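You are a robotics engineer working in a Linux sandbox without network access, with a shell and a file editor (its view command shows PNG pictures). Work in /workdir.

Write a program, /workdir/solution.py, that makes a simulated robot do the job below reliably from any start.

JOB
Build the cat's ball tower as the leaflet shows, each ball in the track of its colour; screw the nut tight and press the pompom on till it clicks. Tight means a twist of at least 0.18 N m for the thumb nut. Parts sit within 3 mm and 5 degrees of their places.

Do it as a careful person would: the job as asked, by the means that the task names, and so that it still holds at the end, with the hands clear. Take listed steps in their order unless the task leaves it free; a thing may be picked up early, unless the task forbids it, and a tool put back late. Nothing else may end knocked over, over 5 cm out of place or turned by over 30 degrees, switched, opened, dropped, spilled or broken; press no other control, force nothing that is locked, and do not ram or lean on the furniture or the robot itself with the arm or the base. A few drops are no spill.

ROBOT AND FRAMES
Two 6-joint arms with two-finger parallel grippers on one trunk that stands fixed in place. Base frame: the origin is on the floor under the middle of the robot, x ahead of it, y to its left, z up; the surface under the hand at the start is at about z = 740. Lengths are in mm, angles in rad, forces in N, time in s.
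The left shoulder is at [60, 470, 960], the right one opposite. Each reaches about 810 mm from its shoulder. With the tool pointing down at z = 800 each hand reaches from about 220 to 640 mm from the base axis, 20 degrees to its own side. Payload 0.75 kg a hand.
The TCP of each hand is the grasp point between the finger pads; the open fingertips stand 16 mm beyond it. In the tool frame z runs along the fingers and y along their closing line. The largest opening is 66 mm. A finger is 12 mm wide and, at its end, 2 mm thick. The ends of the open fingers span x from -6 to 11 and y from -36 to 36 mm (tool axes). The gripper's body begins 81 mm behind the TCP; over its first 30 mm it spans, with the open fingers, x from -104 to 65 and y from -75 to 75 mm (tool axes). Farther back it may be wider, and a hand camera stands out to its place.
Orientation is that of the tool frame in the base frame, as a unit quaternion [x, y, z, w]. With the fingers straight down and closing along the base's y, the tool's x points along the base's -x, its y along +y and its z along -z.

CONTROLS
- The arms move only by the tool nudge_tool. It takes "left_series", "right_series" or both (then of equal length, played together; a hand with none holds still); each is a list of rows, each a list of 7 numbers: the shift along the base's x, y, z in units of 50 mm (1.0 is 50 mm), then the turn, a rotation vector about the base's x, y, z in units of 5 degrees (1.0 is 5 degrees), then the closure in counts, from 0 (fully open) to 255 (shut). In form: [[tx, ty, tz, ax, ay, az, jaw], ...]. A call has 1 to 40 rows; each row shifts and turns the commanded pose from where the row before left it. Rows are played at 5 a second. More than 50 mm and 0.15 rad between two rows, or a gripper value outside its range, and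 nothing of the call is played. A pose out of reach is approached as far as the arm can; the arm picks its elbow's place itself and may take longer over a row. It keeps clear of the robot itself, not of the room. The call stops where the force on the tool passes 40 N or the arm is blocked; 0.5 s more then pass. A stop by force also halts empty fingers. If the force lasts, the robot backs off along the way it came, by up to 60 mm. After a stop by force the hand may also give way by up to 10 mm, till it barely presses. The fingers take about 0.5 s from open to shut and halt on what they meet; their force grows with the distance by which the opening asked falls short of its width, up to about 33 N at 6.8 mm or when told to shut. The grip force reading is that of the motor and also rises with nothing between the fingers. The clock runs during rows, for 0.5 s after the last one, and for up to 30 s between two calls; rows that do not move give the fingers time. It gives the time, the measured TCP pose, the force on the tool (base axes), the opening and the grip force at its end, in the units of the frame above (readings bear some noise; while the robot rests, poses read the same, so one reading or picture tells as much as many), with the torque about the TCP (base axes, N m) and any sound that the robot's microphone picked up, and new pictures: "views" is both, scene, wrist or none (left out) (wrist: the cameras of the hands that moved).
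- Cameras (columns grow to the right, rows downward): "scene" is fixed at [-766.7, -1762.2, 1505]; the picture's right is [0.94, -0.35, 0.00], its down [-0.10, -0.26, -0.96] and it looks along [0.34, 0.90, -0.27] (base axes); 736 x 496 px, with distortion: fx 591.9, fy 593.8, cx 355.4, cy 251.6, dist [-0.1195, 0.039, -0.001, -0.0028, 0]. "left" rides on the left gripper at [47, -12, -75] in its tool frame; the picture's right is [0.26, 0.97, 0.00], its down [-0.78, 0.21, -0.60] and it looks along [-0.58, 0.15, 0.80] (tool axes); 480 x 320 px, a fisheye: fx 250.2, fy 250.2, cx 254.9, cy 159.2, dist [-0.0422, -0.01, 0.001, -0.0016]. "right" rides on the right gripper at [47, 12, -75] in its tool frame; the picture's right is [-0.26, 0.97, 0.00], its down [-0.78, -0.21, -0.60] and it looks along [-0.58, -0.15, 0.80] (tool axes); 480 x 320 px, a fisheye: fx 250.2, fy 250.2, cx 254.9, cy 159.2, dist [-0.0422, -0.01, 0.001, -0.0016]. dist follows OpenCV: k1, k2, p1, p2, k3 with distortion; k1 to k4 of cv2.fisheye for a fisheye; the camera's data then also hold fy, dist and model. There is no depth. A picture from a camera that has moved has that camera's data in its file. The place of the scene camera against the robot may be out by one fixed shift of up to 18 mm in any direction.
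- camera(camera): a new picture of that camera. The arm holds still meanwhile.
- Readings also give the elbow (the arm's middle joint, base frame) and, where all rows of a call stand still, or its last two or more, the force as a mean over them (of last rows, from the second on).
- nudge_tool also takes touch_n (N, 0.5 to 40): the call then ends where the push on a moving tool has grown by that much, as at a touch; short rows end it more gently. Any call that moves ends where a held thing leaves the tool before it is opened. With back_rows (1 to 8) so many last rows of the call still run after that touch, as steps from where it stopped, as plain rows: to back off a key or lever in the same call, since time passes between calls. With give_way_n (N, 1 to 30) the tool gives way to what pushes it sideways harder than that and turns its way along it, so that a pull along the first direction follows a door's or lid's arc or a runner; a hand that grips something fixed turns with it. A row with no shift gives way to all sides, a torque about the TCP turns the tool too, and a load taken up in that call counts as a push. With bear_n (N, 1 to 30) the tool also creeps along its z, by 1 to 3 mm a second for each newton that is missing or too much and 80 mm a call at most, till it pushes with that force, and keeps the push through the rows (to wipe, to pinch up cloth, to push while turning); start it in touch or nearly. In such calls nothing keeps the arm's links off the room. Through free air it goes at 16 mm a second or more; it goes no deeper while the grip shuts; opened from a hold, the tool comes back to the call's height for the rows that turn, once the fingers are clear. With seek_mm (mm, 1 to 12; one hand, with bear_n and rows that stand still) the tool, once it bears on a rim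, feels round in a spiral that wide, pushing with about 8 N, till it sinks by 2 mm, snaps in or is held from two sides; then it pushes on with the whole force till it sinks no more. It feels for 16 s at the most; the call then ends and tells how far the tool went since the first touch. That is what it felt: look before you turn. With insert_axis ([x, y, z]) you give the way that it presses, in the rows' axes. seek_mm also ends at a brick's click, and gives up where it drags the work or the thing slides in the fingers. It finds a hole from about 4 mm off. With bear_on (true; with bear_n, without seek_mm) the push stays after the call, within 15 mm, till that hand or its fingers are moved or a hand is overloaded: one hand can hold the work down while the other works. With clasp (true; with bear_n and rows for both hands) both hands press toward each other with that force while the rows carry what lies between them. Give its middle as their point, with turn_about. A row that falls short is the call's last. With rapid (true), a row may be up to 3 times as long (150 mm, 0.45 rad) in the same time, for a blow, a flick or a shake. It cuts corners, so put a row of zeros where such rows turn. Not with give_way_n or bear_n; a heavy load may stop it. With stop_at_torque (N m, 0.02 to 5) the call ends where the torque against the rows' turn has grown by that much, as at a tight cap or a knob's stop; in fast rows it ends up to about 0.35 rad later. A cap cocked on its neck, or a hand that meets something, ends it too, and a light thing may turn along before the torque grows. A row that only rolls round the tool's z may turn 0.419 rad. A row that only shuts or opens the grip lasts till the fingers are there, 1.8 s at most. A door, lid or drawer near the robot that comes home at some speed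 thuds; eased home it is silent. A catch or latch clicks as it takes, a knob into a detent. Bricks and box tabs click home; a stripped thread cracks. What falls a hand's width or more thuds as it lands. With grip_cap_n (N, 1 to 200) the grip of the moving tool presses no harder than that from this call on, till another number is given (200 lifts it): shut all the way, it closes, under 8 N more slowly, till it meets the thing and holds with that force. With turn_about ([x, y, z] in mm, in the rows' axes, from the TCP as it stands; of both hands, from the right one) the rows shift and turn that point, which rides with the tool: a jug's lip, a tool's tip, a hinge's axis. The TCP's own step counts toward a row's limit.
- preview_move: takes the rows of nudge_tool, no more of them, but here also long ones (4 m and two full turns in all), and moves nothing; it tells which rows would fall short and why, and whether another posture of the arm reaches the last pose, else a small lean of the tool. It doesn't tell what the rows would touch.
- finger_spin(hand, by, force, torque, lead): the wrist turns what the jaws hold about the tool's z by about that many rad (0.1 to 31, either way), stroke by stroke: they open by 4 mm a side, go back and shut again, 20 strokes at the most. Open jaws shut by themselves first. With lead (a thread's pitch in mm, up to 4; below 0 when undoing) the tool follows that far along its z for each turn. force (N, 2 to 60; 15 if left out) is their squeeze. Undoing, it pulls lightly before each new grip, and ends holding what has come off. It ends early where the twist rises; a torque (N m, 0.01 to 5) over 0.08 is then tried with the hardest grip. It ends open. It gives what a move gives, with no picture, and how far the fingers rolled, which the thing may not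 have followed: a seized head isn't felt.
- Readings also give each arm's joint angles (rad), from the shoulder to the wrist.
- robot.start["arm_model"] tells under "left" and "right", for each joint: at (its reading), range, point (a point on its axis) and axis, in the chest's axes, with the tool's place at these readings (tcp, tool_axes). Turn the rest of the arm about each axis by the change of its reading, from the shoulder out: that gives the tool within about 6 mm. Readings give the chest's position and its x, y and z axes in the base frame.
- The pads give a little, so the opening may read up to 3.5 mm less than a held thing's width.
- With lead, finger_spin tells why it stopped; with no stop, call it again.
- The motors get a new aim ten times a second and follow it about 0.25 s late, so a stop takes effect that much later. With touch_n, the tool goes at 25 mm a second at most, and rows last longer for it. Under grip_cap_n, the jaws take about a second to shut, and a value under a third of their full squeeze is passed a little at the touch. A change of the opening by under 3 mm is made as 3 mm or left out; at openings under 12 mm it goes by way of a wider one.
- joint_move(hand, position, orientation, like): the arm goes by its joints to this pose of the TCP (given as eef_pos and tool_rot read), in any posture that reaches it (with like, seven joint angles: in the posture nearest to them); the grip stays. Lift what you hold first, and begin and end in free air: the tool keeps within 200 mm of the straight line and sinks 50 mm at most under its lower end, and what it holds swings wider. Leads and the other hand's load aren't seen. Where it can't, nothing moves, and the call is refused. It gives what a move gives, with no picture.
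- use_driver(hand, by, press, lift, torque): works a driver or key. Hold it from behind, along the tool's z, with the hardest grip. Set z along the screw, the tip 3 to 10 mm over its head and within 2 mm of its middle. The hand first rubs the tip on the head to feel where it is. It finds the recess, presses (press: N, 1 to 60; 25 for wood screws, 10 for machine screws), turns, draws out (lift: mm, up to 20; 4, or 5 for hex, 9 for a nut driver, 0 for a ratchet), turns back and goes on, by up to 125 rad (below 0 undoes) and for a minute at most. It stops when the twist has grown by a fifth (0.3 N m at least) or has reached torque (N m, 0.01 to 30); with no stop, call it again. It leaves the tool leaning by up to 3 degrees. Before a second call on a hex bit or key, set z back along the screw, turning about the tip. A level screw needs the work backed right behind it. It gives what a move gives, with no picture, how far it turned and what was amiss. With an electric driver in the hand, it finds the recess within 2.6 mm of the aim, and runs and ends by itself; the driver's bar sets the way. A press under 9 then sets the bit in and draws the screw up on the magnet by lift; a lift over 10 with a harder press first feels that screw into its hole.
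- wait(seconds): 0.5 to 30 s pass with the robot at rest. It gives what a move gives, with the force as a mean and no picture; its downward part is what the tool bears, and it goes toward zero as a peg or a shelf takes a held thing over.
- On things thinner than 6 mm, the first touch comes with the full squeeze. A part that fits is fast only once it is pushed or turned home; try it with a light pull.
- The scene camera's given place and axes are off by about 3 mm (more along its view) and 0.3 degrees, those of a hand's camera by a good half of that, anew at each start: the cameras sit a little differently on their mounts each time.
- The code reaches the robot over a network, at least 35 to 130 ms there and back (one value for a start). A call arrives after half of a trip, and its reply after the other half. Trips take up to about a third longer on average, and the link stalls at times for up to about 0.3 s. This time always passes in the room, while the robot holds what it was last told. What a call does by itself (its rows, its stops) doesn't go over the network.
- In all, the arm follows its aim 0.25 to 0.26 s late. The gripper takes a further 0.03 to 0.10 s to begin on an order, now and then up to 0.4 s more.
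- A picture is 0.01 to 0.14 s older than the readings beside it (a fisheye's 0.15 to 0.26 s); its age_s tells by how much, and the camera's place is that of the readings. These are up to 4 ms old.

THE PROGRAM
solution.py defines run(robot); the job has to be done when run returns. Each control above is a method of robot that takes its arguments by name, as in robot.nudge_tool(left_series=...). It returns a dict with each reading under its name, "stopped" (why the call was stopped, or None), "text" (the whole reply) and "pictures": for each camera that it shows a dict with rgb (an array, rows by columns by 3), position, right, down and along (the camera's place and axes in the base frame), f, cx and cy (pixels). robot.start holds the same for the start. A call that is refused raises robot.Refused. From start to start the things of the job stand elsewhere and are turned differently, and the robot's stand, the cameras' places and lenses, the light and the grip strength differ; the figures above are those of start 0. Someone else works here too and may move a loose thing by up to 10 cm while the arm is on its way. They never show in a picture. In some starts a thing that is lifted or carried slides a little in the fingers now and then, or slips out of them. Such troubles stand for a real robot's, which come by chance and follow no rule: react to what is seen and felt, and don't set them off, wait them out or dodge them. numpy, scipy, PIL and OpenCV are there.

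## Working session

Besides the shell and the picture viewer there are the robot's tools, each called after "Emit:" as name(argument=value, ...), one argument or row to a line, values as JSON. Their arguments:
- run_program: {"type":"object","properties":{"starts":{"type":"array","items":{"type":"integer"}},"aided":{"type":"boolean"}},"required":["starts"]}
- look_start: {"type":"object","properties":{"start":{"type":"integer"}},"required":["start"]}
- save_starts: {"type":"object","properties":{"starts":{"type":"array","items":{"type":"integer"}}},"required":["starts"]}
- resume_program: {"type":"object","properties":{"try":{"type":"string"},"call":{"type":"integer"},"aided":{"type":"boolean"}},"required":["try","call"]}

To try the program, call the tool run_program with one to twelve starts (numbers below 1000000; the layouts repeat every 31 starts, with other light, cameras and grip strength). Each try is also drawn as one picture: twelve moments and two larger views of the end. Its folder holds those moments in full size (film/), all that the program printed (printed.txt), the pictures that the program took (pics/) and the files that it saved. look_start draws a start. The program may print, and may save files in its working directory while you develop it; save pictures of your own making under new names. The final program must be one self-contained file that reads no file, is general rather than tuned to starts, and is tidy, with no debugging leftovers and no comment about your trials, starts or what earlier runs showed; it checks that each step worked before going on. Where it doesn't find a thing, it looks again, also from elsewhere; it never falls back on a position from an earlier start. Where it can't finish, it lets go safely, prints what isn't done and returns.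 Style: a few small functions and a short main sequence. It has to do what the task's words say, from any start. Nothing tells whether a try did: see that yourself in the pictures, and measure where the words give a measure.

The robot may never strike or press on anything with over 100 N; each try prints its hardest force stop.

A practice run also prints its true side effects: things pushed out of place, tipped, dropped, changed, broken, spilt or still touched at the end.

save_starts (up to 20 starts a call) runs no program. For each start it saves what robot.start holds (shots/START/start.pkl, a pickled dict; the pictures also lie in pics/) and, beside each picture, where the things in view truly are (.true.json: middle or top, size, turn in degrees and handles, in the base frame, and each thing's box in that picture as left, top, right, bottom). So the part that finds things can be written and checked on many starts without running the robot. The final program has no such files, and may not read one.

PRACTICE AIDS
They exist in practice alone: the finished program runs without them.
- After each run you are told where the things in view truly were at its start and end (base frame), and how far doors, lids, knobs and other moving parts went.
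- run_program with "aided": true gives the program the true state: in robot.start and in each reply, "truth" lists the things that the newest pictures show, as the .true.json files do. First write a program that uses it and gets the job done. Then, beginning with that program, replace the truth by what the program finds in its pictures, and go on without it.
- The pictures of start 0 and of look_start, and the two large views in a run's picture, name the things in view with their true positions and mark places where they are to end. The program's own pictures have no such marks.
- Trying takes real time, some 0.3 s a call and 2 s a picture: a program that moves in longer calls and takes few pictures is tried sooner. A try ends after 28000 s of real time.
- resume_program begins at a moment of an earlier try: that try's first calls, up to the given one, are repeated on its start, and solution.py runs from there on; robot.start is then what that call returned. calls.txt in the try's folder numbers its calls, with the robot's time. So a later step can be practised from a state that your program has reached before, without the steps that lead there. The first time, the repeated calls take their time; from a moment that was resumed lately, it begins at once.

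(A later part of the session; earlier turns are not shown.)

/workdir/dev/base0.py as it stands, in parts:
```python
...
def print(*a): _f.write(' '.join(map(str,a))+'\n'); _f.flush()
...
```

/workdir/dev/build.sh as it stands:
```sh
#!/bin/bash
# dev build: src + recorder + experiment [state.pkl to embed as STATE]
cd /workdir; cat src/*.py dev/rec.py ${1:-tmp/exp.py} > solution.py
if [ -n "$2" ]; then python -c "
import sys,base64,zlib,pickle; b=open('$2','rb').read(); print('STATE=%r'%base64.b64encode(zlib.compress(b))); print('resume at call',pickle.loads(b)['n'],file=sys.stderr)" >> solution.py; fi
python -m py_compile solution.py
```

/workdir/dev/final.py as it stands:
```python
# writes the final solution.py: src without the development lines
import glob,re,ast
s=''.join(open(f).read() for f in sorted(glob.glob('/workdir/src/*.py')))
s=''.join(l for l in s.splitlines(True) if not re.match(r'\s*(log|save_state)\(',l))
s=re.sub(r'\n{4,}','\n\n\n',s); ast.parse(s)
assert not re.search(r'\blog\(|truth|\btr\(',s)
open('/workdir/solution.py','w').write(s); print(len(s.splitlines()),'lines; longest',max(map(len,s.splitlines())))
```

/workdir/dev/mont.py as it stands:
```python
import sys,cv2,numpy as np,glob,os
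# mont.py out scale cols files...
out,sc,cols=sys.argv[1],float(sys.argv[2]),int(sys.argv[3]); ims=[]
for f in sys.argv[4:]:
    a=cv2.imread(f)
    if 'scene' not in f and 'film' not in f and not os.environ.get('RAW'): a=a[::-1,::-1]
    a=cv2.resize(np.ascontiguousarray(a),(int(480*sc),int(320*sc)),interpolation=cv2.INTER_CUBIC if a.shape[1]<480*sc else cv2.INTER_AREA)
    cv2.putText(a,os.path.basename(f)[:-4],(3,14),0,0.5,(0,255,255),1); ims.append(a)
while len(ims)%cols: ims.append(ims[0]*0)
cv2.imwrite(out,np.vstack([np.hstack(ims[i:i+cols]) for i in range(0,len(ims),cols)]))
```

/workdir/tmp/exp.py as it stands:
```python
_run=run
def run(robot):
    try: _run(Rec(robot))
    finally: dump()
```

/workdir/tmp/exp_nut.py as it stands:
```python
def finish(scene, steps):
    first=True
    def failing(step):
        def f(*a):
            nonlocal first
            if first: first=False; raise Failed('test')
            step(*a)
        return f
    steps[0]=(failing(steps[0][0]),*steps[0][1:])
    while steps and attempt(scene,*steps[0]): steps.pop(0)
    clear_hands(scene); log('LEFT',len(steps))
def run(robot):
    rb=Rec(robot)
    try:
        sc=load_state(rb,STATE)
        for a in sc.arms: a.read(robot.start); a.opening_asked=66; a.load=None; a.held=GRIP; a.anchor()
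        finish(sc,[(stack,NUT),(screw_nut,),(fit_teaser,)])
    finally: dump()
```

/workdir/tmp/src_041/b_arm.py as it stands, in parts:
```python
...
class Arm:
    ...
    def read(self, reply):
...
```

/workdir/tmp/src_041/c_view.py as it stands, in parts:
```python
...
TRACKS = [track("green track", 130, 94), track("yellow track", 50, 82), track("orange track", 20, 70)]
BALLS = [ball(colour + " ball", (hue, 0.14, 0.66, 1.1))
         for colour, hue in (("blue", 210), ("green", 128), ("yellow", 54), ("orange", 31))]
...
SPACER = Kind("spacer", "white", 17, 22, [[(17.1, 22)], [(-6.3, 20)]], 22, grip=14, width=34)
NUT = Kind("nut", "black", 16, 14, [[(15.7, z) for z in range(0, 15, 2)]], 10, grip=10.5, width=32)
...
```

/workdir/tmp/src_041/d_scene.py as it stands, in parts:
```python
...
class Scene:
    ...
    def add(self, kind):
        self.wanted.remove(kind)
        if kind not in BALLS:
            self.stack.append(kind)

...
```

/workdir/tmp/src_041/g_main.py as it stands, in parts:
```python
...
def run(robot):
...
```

View /workdir/tmp/m125.png

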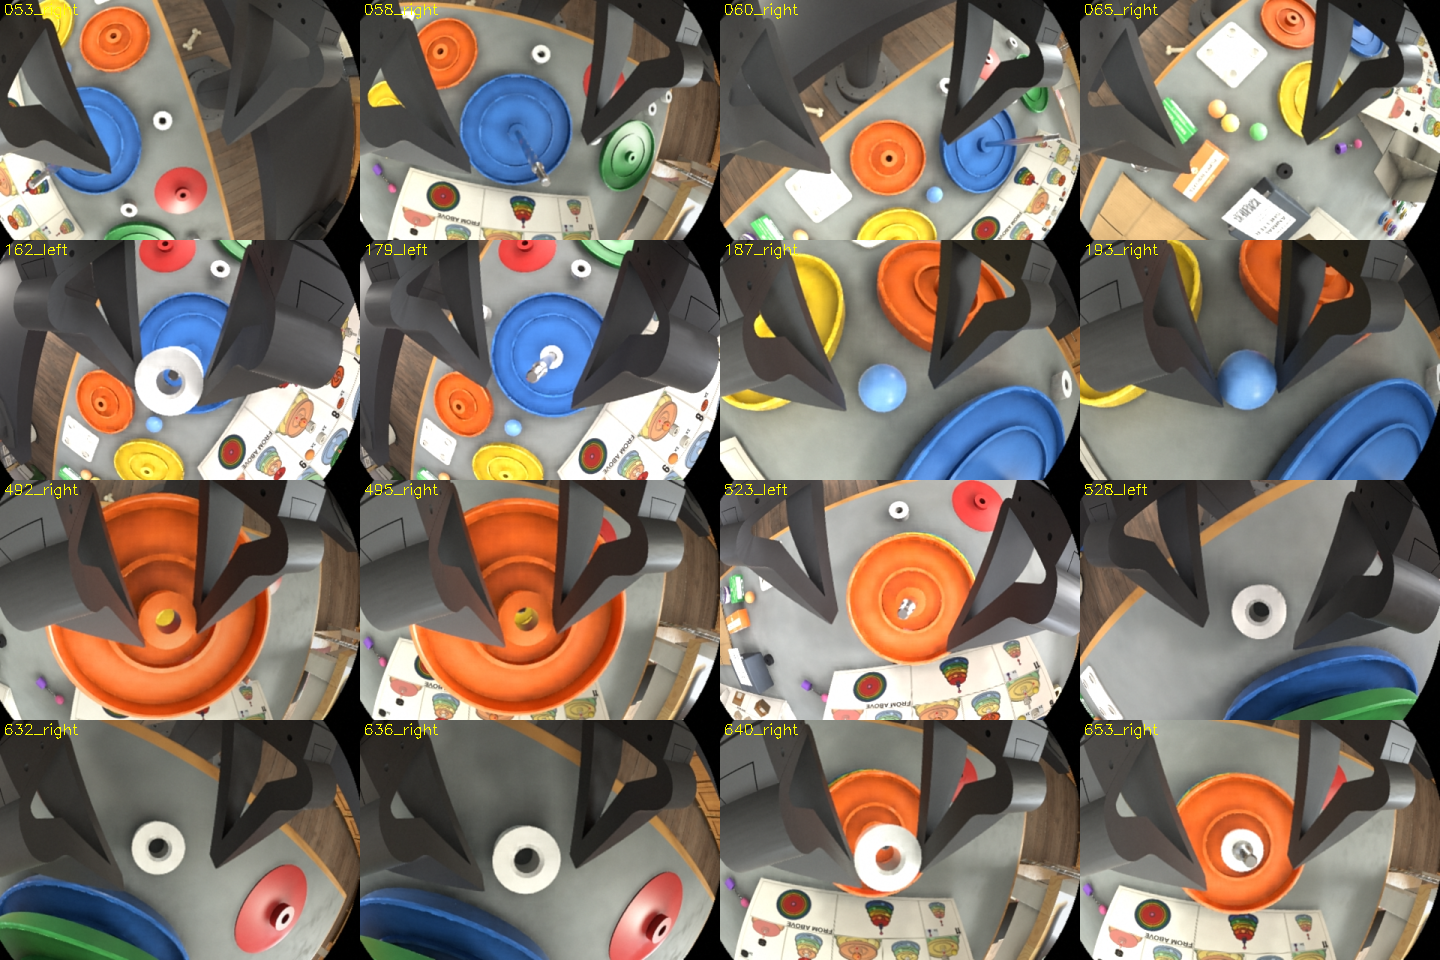

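View /workdir/tmp/m129.png

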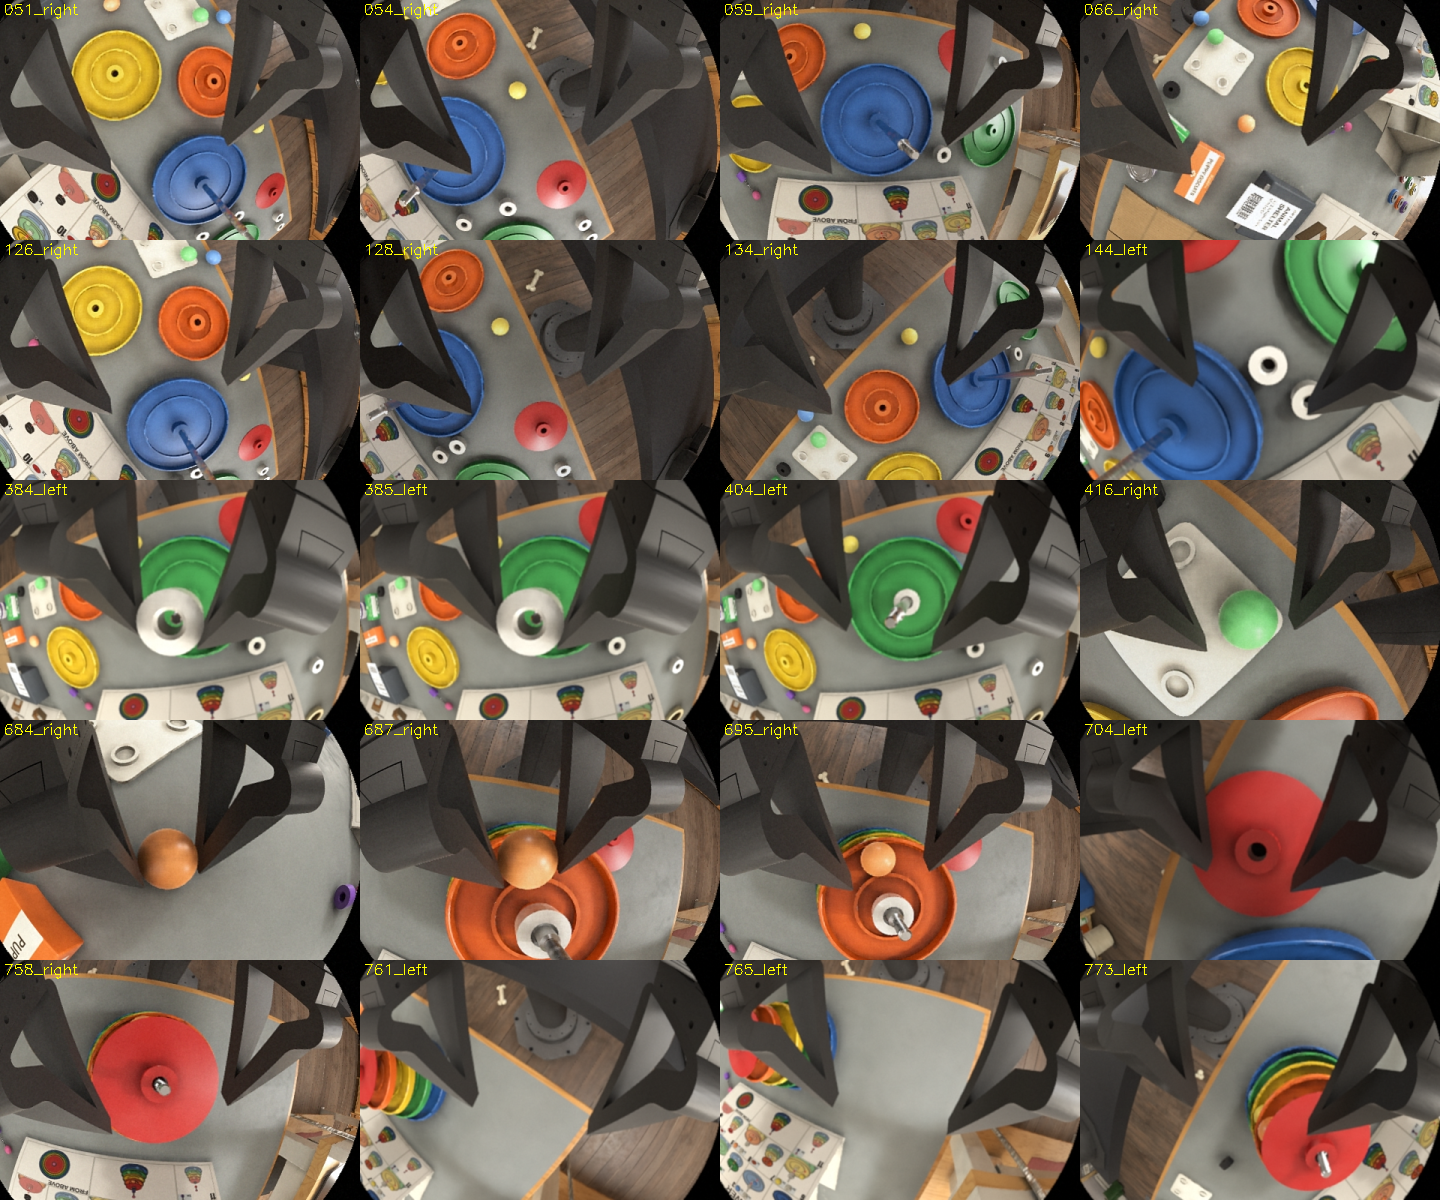

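```bash
cd /workdir; python - <<'E'
import glob,os,subprocess,re
for s in (125,129):
    pics=sorted(glob.glob(f'runs/041_start{s}/pics/*t.png'),key=lambda f:int(os.path.basename(f).split('_')[0]))
    seq=''.join('l' if 'left' in f else 'r' for f in pics)
    ev=[m.start() for m in re.finditer('(?=rrl{9}r{9})',seq)]
    import json
    keep=[]
    for e in ev:
        pos=[json.load(open(f[:-4]+'.json')) for f in pics[e+2:e+11]]
        if e>5 and min(p['position'][2] for p in pos)>1000: keep.append(e)
    fs=[]
    for e in keep: fs+=pics[e-2:e+1]+[pics[e+(5 if s==125 else 14)]]
    print(s,[os.path.basename(pics[e]) for e in keep])
    subprocess.run(['python','dev/mont.py',f'tmp/m{s}.png','0.75','4',*fs])
E
```

```text
125 ['087_right.png', '228_right.png', '578_right.png', '701_right.png']
129 ['087_right.png', '173_right.png', '455_right.png', '754_right.png', '831_right.png']
```

View /workdir/tmp/m125.png

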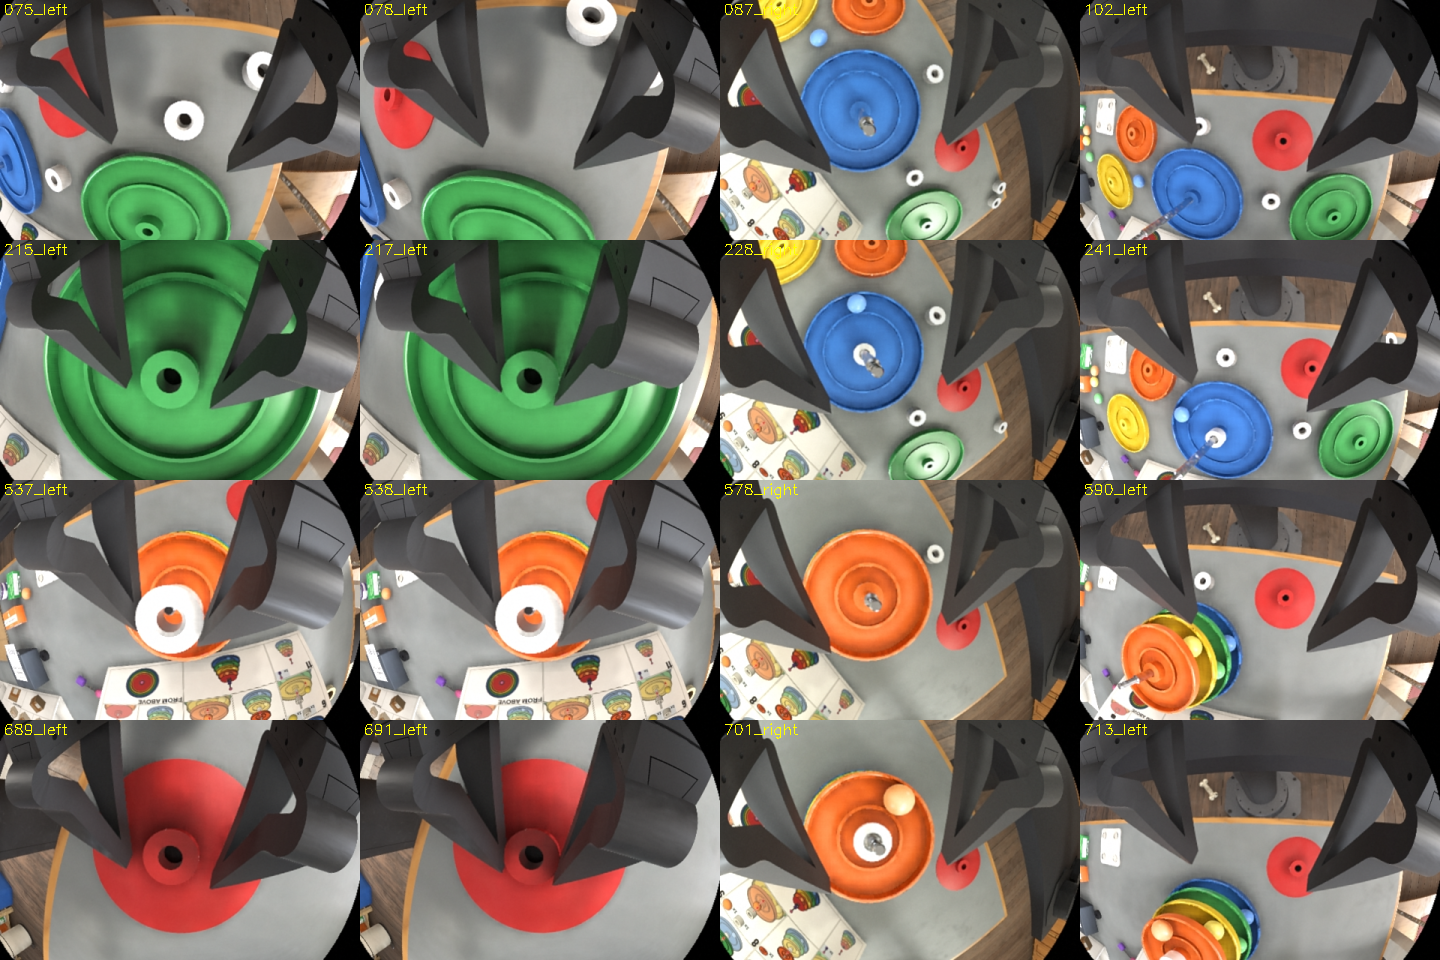

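View /workdir/tmp/m129.png

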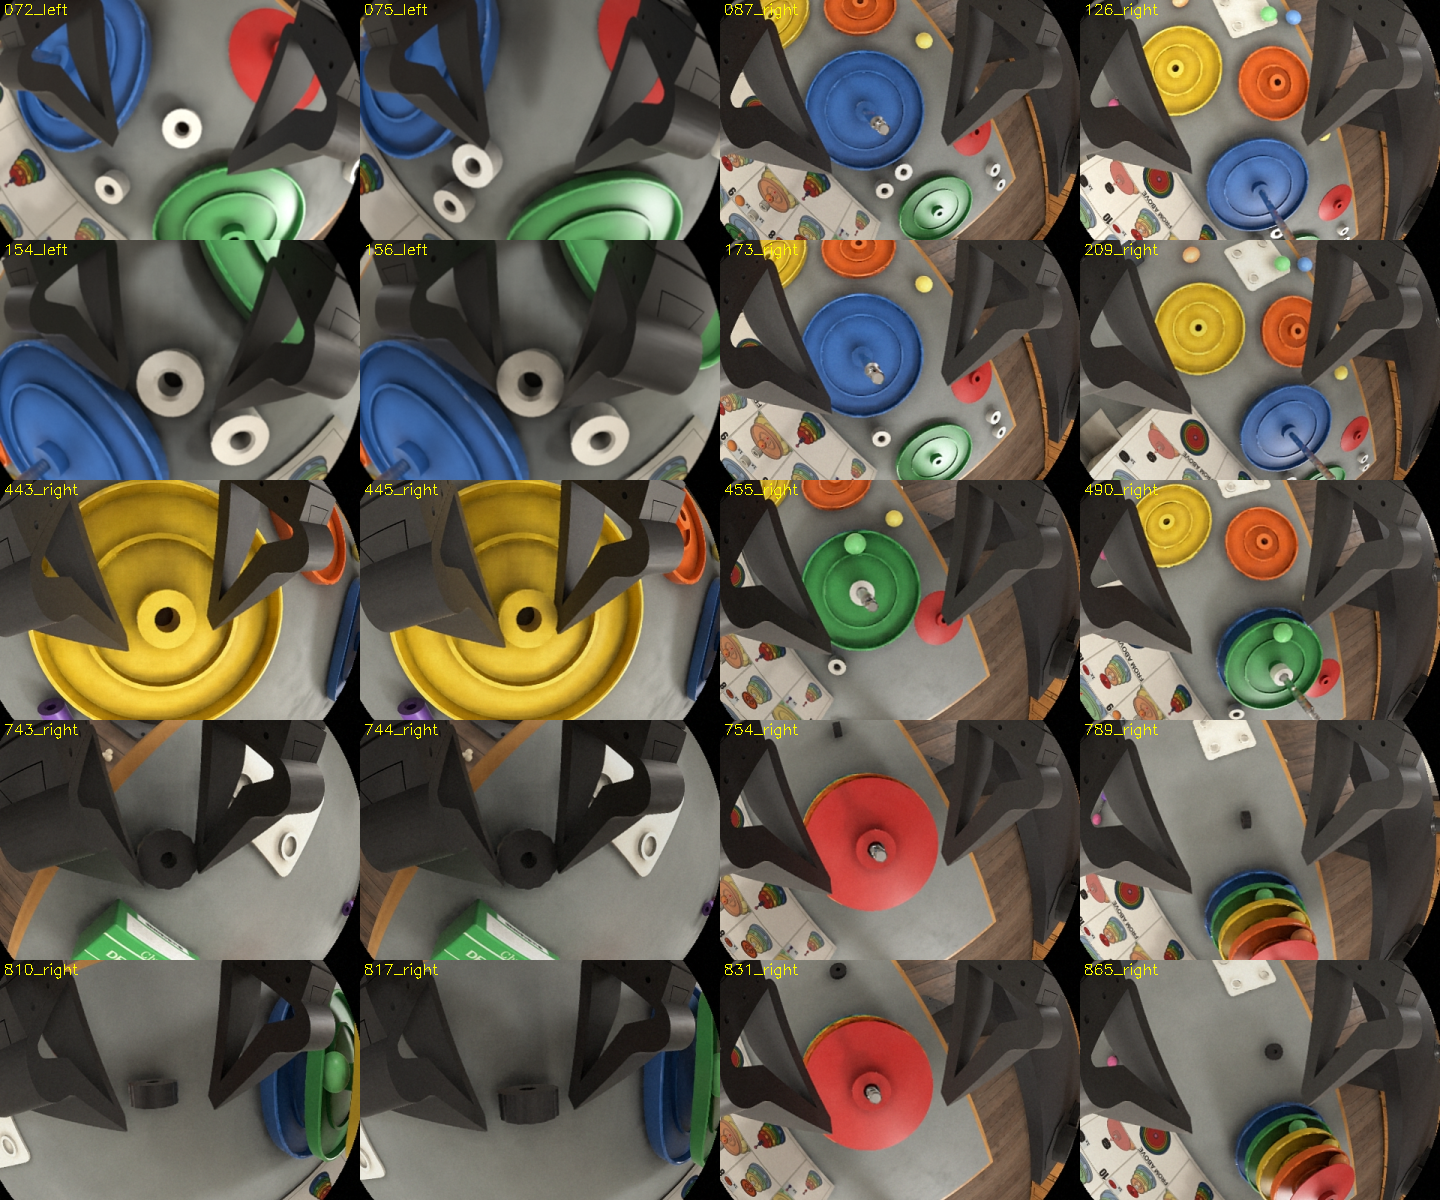

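```bash
cd /workdir
for s in 68 70; do echo == $s; grep -n "MISHAP\|joint_move\|^spacer\|ball \(l\|r\)\|track \[\|place tower\|^parts" runs/036_start$s/out.txt | cut -c1-170 | head -16; grep joint_move runs/036_start$s/calls.txt | head -8 | tr '\n' ' '; ls runs/036_start$s/*.pkl; done; cat dev/rec.py | head -70
```

```text
== 68
36:parts [('green track', array([499., 242., 740.])), ('yellow track', array([ 531., -353.,  740.])), ('orange track', array([ 377., -253.,  740.])), ('roof', array([362.
38:place tower [-48.   6.   0.] 22.07859832454892 -11.45440613503365 []
54:MISHAP the tower has been moved
91:parts [('green track', array([499., 242., 740.])), ('yellow track', array([ 531., -353.,  740.])), ('orange track', array([ 377., -253.,  740.])), ('roof', array([362.
92:place tower [-36.   6.   0.] 14.976350607059999 -11.59824599437195 []
108:spacer [(0.15, 'left'), (0.34, 'left'), (0.38, 'left')]
140:blue ball right 0.7181486680878201 20 30
156:green track [(0.28, 'left'), (0.54, 'left')]
158:  sight green track [0.4  0.17 0.  ] 1.0
161:  sight green track [-0.21  0.24  0.  ] 1.0
163:  sight green track [-0.06 -0.12  0.  ] 0.99
185:spacer [(0.16, 'left'), (0.3, 'left'), (0.34, 'left')]
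214:MISHAP the spacer did not go over the post
250:parts [('yellow track', array([ 531., -353.,  740.])), ('orange track', array([ 377., -253.,  740.])), ('roof', array([362.,  81., 740.])), ('green ball', array([ 287
251:spacer [(0.29, 'left'), (0.32, 'right'), (0.35, 'left')]
281:green ball right 0.670508053683791 20 30
1 0.8 s joint_move 3 8.6 s joint_move 75 219.3 s joint_move 78 228.4 s joint_move 312 760.3 s joint_move 315 768.5 s joint_move 462 1137.9 s joint_move 465 1146.5 s joint_move runs/036_start68/rec.pkl
runs/036_start68/state_survey.pkl
== 70
35:parts [('green track', array([494., 213., 740.])), ('yellow track', array([ 518., -358.,  740.])), ('orange track', array([ 366., -257.,  740.])), ('roof', array([329.
37:place tower [-24.  24.   0.] 19.980931364788034 -13.644287709513833 []
59:spacer [(0.17, 'left'), (0.32, 'left'), (0.6, 'left')]
88:blue ball right 0.6401476133890717 20 30
103:green track [(0.28, 'left'), (0.47, 'left')]
105:  sight green track [0.2 0.4 0. ] 1.0
108:  sight green track [-0.17 -0.12  0.  ] 0.99
110:  sight green track [0.04 0.11 0.  ] 1.0
130:spacer [(0.52, 'left'), (0.6, 'left'), (0.71, 'left')]
158:green ball right 0.5779054583934176 20 30
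174:yellow track [(0.48, 'right'), (0.6, 'right')]
177:  sight yellow track [-0.49 -1.02  0.  ] 0.67
180:  sight yellow track [-0.41 -0.26  0.  ] 0.81
182:  sight yellow track [-0.15 -0.29  0.  ] 0.83
202:spacer [(0.17, 'left'), (0.59, 'left'), (0.79, 'right')]
229:MISHAP the spacer did not go over the post
1 0.8 s joint_move 3 9.7 s joint_move 314 686.5 s joint_move 317 694.7 s joint_move 372 890.6 s joint_move 375 899.2 s joint_move 429 1092.5 s joint_move 432 1101.1 s joint_move runs/036_start70/rec.pkl
runs/036_start70/state_survey.pkl
# ---- development recorder (not part of the final program)
import pickle as _pk, sys as _sys
np.set_printoptions(suppress=True,linewidth=200,precision=2)
_out=open('out.txt','w'); REC=[]
def log(*a): _out.write(' '.join(map(str,a))+'\n'); _out.flush()
class Rec:
    def __init__(s,robot): s._r=robot; s.start=robot.start; s.Refused=robot.Refused; s.n=0; s.truth=robot.start.get('truth'); REC.append(('start',{},robot.start))
    def __getattr__(s,name):
        def call(**kw):
            r=getattr(s._r,name)(**kw); s.n+=1; REC.append((name,kw,r))
            if r.get('truth'): s.truth=r['truth']
            extra=[l for l in r['text'].split('\n') if not l.startswith(('time_s','left_','right_','chest','head','left joints','right joints','taken','truth'))]
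            if r['stopped'] or extra: log('   #%d'%s.n,name,r.get('time_s'),r['stopped'],extra)
            return r
        return call
def dump(): _pk.dump(REC,open('rec.pkl','wb'))
def true_at(robot,name,near=None):
    c=[t for t in robot.truth if t['name']==name]
    if not c: return None
    t=min(c,key=lambda t:0 if near is None else apart(t['centre'],near)); return t
KINDS={k.name:k for k in [BASE,*TRACKS,*BALLS,ROOF,SPACER,NUT,CAP,POMPOM,STAND]}
def save_state(sc,name):
    if not name: return
    rb=sc.left.robot
    st=dict(n=rb.n,arms=[{k:v for k,v in a.__dict__.items() if k not in('robot','reply')} for a in sc.arms],
      sc={k:v for k,v in sc.__dict__.items() if k not in('left','right','arms','stack','parts','wanted','missed','refused')},
      stack=[k.name for k in sc.stack],wanted=[k.name for k in sc.wanted],parts=[(p.kind.name,p.place) for p in sc.parts])
    _pk.dump(st,open('state_%s.pkl'%name,'wb')); log('== state',name,'call',rb.n)
def load_state(robot,blob):
    import base64,zlib
    st=_pk.loads(zlib.decompress(base64.b64decode(blob))); sc=Scene.__new__(Scene); sc.__dict__.update(st['sc']); arms=[]
    for d in st['arms']:
        a=Arm.__new__(Arm); a.__dict__.update(d); a.robot=robot; a.reply=robot.start; a.home=a.shoulder+[270,0,80]; sc.refused=robot.Refused; arms.append(a)
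    sc.left,sc.right=sc.arms=tuple(arms); sc.stack=[KINDS[n] for n in st['stack']]; sc.wanted=[KINDS[n] for n in st['wanted']]
    sc.missed=[]; sc.nut_top=np.zeros(3); sc.parts=[Part(KINDS[n],p) for n,p in st["parts"]]; robot.n=st['n']; return sc
def tr(arm,*names):
    arm.look(); return [(t['name'],t['centre'],t['yaw'],t['tilt']) for t in arm.robot.truth or [] if 'centre' in t and any(n in t['name'] for n in names)]
```

```bash
cd /workdir; grep -n "MISHAP\|^spacer\|ball \(l\|r\)\|track \[\|^parts" runs/036_start70/out.txt | cut -c1-260 | tail -n +11 | head -12; grep joint_move runs/036_start70/calls.txt | tr '\n' ' '; sed -n 312,322p runs/036_start70/calls.txt | tr '\n' ' '; grep "  tower" runs/036_start70/out.txt | tail -2; python - <<'E'
import pickle
st=pickle.load(open('runs/036_start70/state_survey.pkl','rb')); print(st['sc']['base'])
E
```

```text
177:  sight yellow track [-0.49 -1.02  0.  ] 0.67
180:  sight yellow track [-0.41 -0.26  0.  ] 0.81
182:  sight yellow track [-0.15 -0.29  0.  ] 0.83
202:spacer [(0.17, 'left'), (0.59, 'left'), (0.79, 'right')]
229:MISHAP the spacer did not go over the post
257:parts [('orange track', array([ 366., -257.,  740.])), ('roof', array([330.,  87., 740.])), ('yellow ball', array([ 541., -486.,  741.])), ('orange ball', array([ 358., -433.,  746.])), ('nut', array([ 758., -370.,  740.])), ('cap', array([ 466., -486.,  7
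258:spacer [(0.42, 'right'), (0.79, 'right'), (1.21, 'right')]
260:MISHAP the spacer is no longer where it was
282:parts [('orange track', array([ 366., -257.,  740.])), ('roof', array([329.,  87., 740.])), ('yellow ball', array([ 541., -486.,  741.])), ('orange ball', array([ 358., -433.,  745.])), ('nut', array([ 758., -370.,  740.])), ('cap', array([ 466., -486.,  7
283:spacer [(0.39, 'right'), (0.8, 'right'), (1.31, 'right')]
285:MISHAP the spacer is no longer where it was
311:parts [('orange track', array([ 366., -257.,  740.])), ('roof', array([330.,  87., 740.])), ('yellow ball', array([ 541., -485.,  741.])), ('orange ball', array([ 358., -433.,  746.])), ('nut', array([ 758., -370.,  740.])), ('cap', array([ 466., -486.,  7
1 0.8 s joint_move 3 9.7 s joint_move 314 686.5 s joint_move 317 694.7 s joint_move 372 890.6 s joint_move 375 899.2 s joint_move 429 1092.5 s joint_move 432 1101.1 s joint_move 487 1299.1 s joint_move 490 1307.6 s joint_move 630 1665.2 s joint_move 633 1673.7 s joint_move 688 1866.4 s joint_move 691 1875.1 s joint_move 746 2068.3 s joint_move 749 2076.6 s joint_move 804 2270.3 s joint_move 807 2278.8 s joint_move 862 2472.2 s joint_move 866 2484.3 s joint_move 921 2676.5 s joint_move 924 2685.0 s joint_move 927 2689.0 s joint_move 930 2692.9 s joint_move 312 683.0 s nudge_tool 313 685.8 s nudge_tool 314 686.5 s joint_move 315 692.7 s nudge_tool 316 693.9 s nudge_tool 317 694.7 s joint_move 318 696.6 s nudge_tool 319 704.0 s nudge_tool 320 704.8 s nudge_tool 321 713.4 s nudge_tool 322 721.6 s nudge_tool   tower orange track 873 [-0.75  1.06] 0.77
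  tower orange track 873 [ 0.75 -0.95] 0.96
[481.82050254 -82.32776374 740.        ]
```

```bash
cd /workdir; python - <<'E'
s=open('tmp/exp_nut.py').read()
s=s.replace("        finish(sc,[(stack,NUT),(screw_nut,),(fit_teaser,)])","""        sc.base=sc.base+[-24,24,0]
        for k in (SPACER,BALLS[0],TRACKS[0],SPACER,BALLS[1],TRACKS[1]): sc.add(k)
        finish(sc,[(stack,SPACER),(stack,TRACKS[2]),(stack,SPACER)])""")
open('tmp/exp_sp.py','w').write(s)
E
bash dev/build.sh tmp/exp_sp.py runs/036_start70/state_survey.pkl
```

```text
resume at call 48
```

Emit:
resume_program(
  try="036_start70",
  call=318,
  aided=true,
)

```text
start 70: the program ran to its end; ended at 1540 s after 299 calls; force stops 0; side effects: none; picture: runs/042_start70/film.png
truly, at the start (base frame, mm): tower base middle [488.0, -83.0, 850.0], turned -90.0 degrees; blue ball middle [352.0, -493.0, 756.0], turned -163.0 degrees; tower spacer middle [358.0, 237.0, 751.0], turned -173.0 degrees; green track middle [500.0, 212.0, 750.0], turned -90.0 degrees; green ball middle [519.0, -232.0, 756.0], turned -120.0 degrees; tower spacer middle [299.0, 232.0, 751.0], turned -69.0 degrees; yellow track middle [525.0, -358.0, 750.0], turned -90.0 degrees; yellow ball middle [548.0, -486.0, 756.0], turned 124.0 degrees; tower spacer middle [323.0, -49.0, 751.0], turned -72.0 degrees; orange track middle [372.0, -258.0, 750.0], turned -90.0 degrees; orange ball middle [365.0, -433.0, 760.0], turned -66.0 degrees; tower spacer middle [362.0, 318.0, 751.0], turned 82.0 degrees; tower roof middle [335.0, 86.0, 749.0], turned -90.0 degrees; thumb nut middle [765.0, -369.0, 747.0], turned 42.0 degrees; pompom teaser middle [455.0, -463.0, 752.0], turned 127.0 degrees; ball stand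 middle [357.0, -404.0, 744.0], turned -90.0 degrees
truly, at the end (base frame, mm): tower base middle [472.0, -67.0, 850.0], turned -94.0 degrees; blue ball middle [394.0, -100.0, 766.0], turned -66.0 degrees; green track middle [472.0, -67.0, 799.0], turned -104.0 degrees; green ball middle [444.0, -134.0, 808.0], turned -106.0 degrees; tower spacer middle [471.0, -67.0, 904.0], turned -94.0 degrees; yellow track middle [472.0, -68.0, 841.0], turned -70.0 degrees; yellow ball middle [548.0, -486.0, 756.0], turned 124.0 degrees; orange track middle [471.0, -68.0, 883.0], turned -74.0 degrees; orange ball middle [365.0, -433.0, 760.0], turned -66.0 degrees; tower roof middle [335.0, 86.0, 749.0], turned -90.0 degrees; thumb nut middle [765.0, -369.0, 747.0], turned 42.0 degrees; pompom teaser middle [455.0, -463.0, 752.0], turned 127.0 degrees; dental chew box middle [350.0, -578.0, 756.0], turned -6.0 degrees; ball stand middle [357.0, -404.0, 744.0], turned -90.0 degrees; puppy biscuit box middle [445.0, -613.0, 759.0], turned -86.0 degrees; kitten food can middle [345.0, -668.0, 759.0], turned -90.0 degrees
Mishap: test.
Mishap: the spacer is no longer where it was.
Mishap: the spacer had fallen on its side.
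```

```bash
cd /workdir; grep -v "sink\|  turn \|sight\|  tower\|cand \(o\|r\|y\|n\|c\|p\)" runs/042_start70/out.txt | sed "s/^parts.*\('pompom'[^)]*))\)/parts/" | cut -c1-230 | head -70
```

```text
MISHAP test
    cand spacer 0.97 0.99 [317. -48. 740.]
    cand spacer 0.38 0.42 [ 350. -654.  740.]
parts, ('spacer', array([317., -48., 740.])), ('spacer', array([ 350., -654.,  740.])), ('stand', array([ 352., -401.,  740.]))] 47637
spacer [(0.8, 'right'), (1.23, 'right'), (2.5, 'right')]
  at grip [-0.56 -0.01 -0.68] [-1.5 -4.1  1. ]
  closed 31.8
  held spacer swing 4.2 (1.02) [ 0.12 -0.15  0.11] 0.99 31.8 
  carry 33 [54, 98, 138, 142, 142, 142, 246, 246, 246] True
  held spacer swing 1.8 (1.00) [ 0.07 -0.16  0.05] 0.97 31.8 
  check_tower spacer 0.73 0.5
  seat [ 0.08  0.34 -0.82] [0.2 0.4 1.2]
  truth [('tower base', [472.0, -67.0, 850.0], 0), ('tower spacer', [472.0, -68.0, 820.0], 0), ('tower spacer', [472.0, -68.0, 862.0], 0), ('tower spacer', [472.0, -68.0, 778.0], 0)]
orange track [(0.22, 'right'), (0.28, 'right')]
  at grip [0.62 0.71 0.24] [-1.2 -1.5  1. ]
  closed 29.1
  held orange track swing 0.2 (1.03) [0.01 0.28 0.01] 1.0 29.1 
  carry 18 [235, 235, 235, 235, 235] True
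  held orange track swing 1.7 (0.68) [ 0.04 -0.1   0.04] 0.52 29.1 
  carry 10 [247, 247, 247, 247, 247] True
  held orange track swing 0.7 (0.94) [ 0.1  -0.05  0.1 ] 0.89 29.1 
  seat [-0.86  0.09 -0.01] [1.  2.1 0.9]
  truth [('tower base', [472.0, -67.0, 850.0], 0), ('orange track', [471.0, -68.0, 883.0], 0)]
spacer [(2.49, 'right'), (27.56, 'right')]
MISHAP the spacer is no longer where it was
    cand spacer 0.36 0.45 [ 350. -654.  740.]
parts, ('spacer', array([ 350., -654.,  740.])), ('stand', array([ 352., -402.,  740.]))] 47559
    cand tipped spacer 0.55 1 [ 558. -647.  740.]
    cand tipped spacer 0.54 1 [295. 236. 740.]
    cand tipped spacer 0.44 0.96 [ 449. -651.  740.]
    cand tipped spacer 0.43 1 [ 720. -542.  740.]
    cand tipped spacer 0.4 1 [ 619. -243.  740.]
    cand tipped spacer 0.39 1 [ 720. -690.  740.]
    cand tipped spacer 0.39 1 [ 557. -607.  740.]
    cand tipped spacer 0.38 1 [ 625. -271.  740.]
    cand tipped spacer 0.38 1 [ 621. -164.  740.]
    cand tipped spacer 0.37 0.85 [ 347. -651.  740.]
suspect [ 557.97 -623.69  740.  ] (36.0, 60.0) 90.0
suspect [294.87 233.29 740.  ] (31.772584915161133, 24.786174774169922) 20.85445785522461
roll 0.14405369763358392 left [(-69, -6), (-67, 44)] [322.36 236.96 740.  ]
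    cand tipped spacer 0.85 1 [293. 241. 740.]
  at grip [ 1.43 -2.15  0.52] [-0.6  0.1 -1.4]
  closed 32.1
  carry 13 [42, 42, 42] True
  put [ 0.11  0.5  -1.22] [-0.2 -0.1  2.1]
MISHAP the spacer had fallen on its side
    cand spacer 0.89 0.98 [317. 248. 740.]
    cand spacer 0.34 0.43 [ 349. -654.  740.]
parts, ('spacer', array([317., 248., 740.])), ('stand', array([ 351., -401.,  740.]))] 51109
spacer [(0.17, 'left'), (0.54, 'left')]
  at grip [ 0.78 -0.    0.09] [-1.1  0.8  0.8]
  closed 31.8
  held spacer swing 1.1 (0.88) [0.75 0.74 0.73] 0.85 31.8 
  carry 37 [42, 42, 42, 46, 46, 46, 46, 54, 94, 138, 182, 182, 246, 246, 246] True
  held spacer swing -2.6 (0.90) [-0.41 -0.41 -0.4 ] 0.87 31.8 
  check_tower spacer 0.73 0.4
  STUCK 0.8 0 [  1.6   -0.06 927.41] [-1.3  4.5  8.7]
  seat [1.08 0.29 1.48] [-5.5  7.9  5.2]
  truth [('tower base', [472.0, -67.0, 850.0], 0), ('tower spacer', [472.0, -68.0, 820.0], 0), ('tower spacer', [471.0, -67.0, 904.0], 0), ('tower spacer', [472.0, -68.0, 778.0], 0)]
LEFT 0
```

```bash
cd /workdir; python dev/final.py; cmp solution.py tmp/final_041.py && echo "identical to final_041"
```

```text
1541 lines; longest 120
identical to final_041
```

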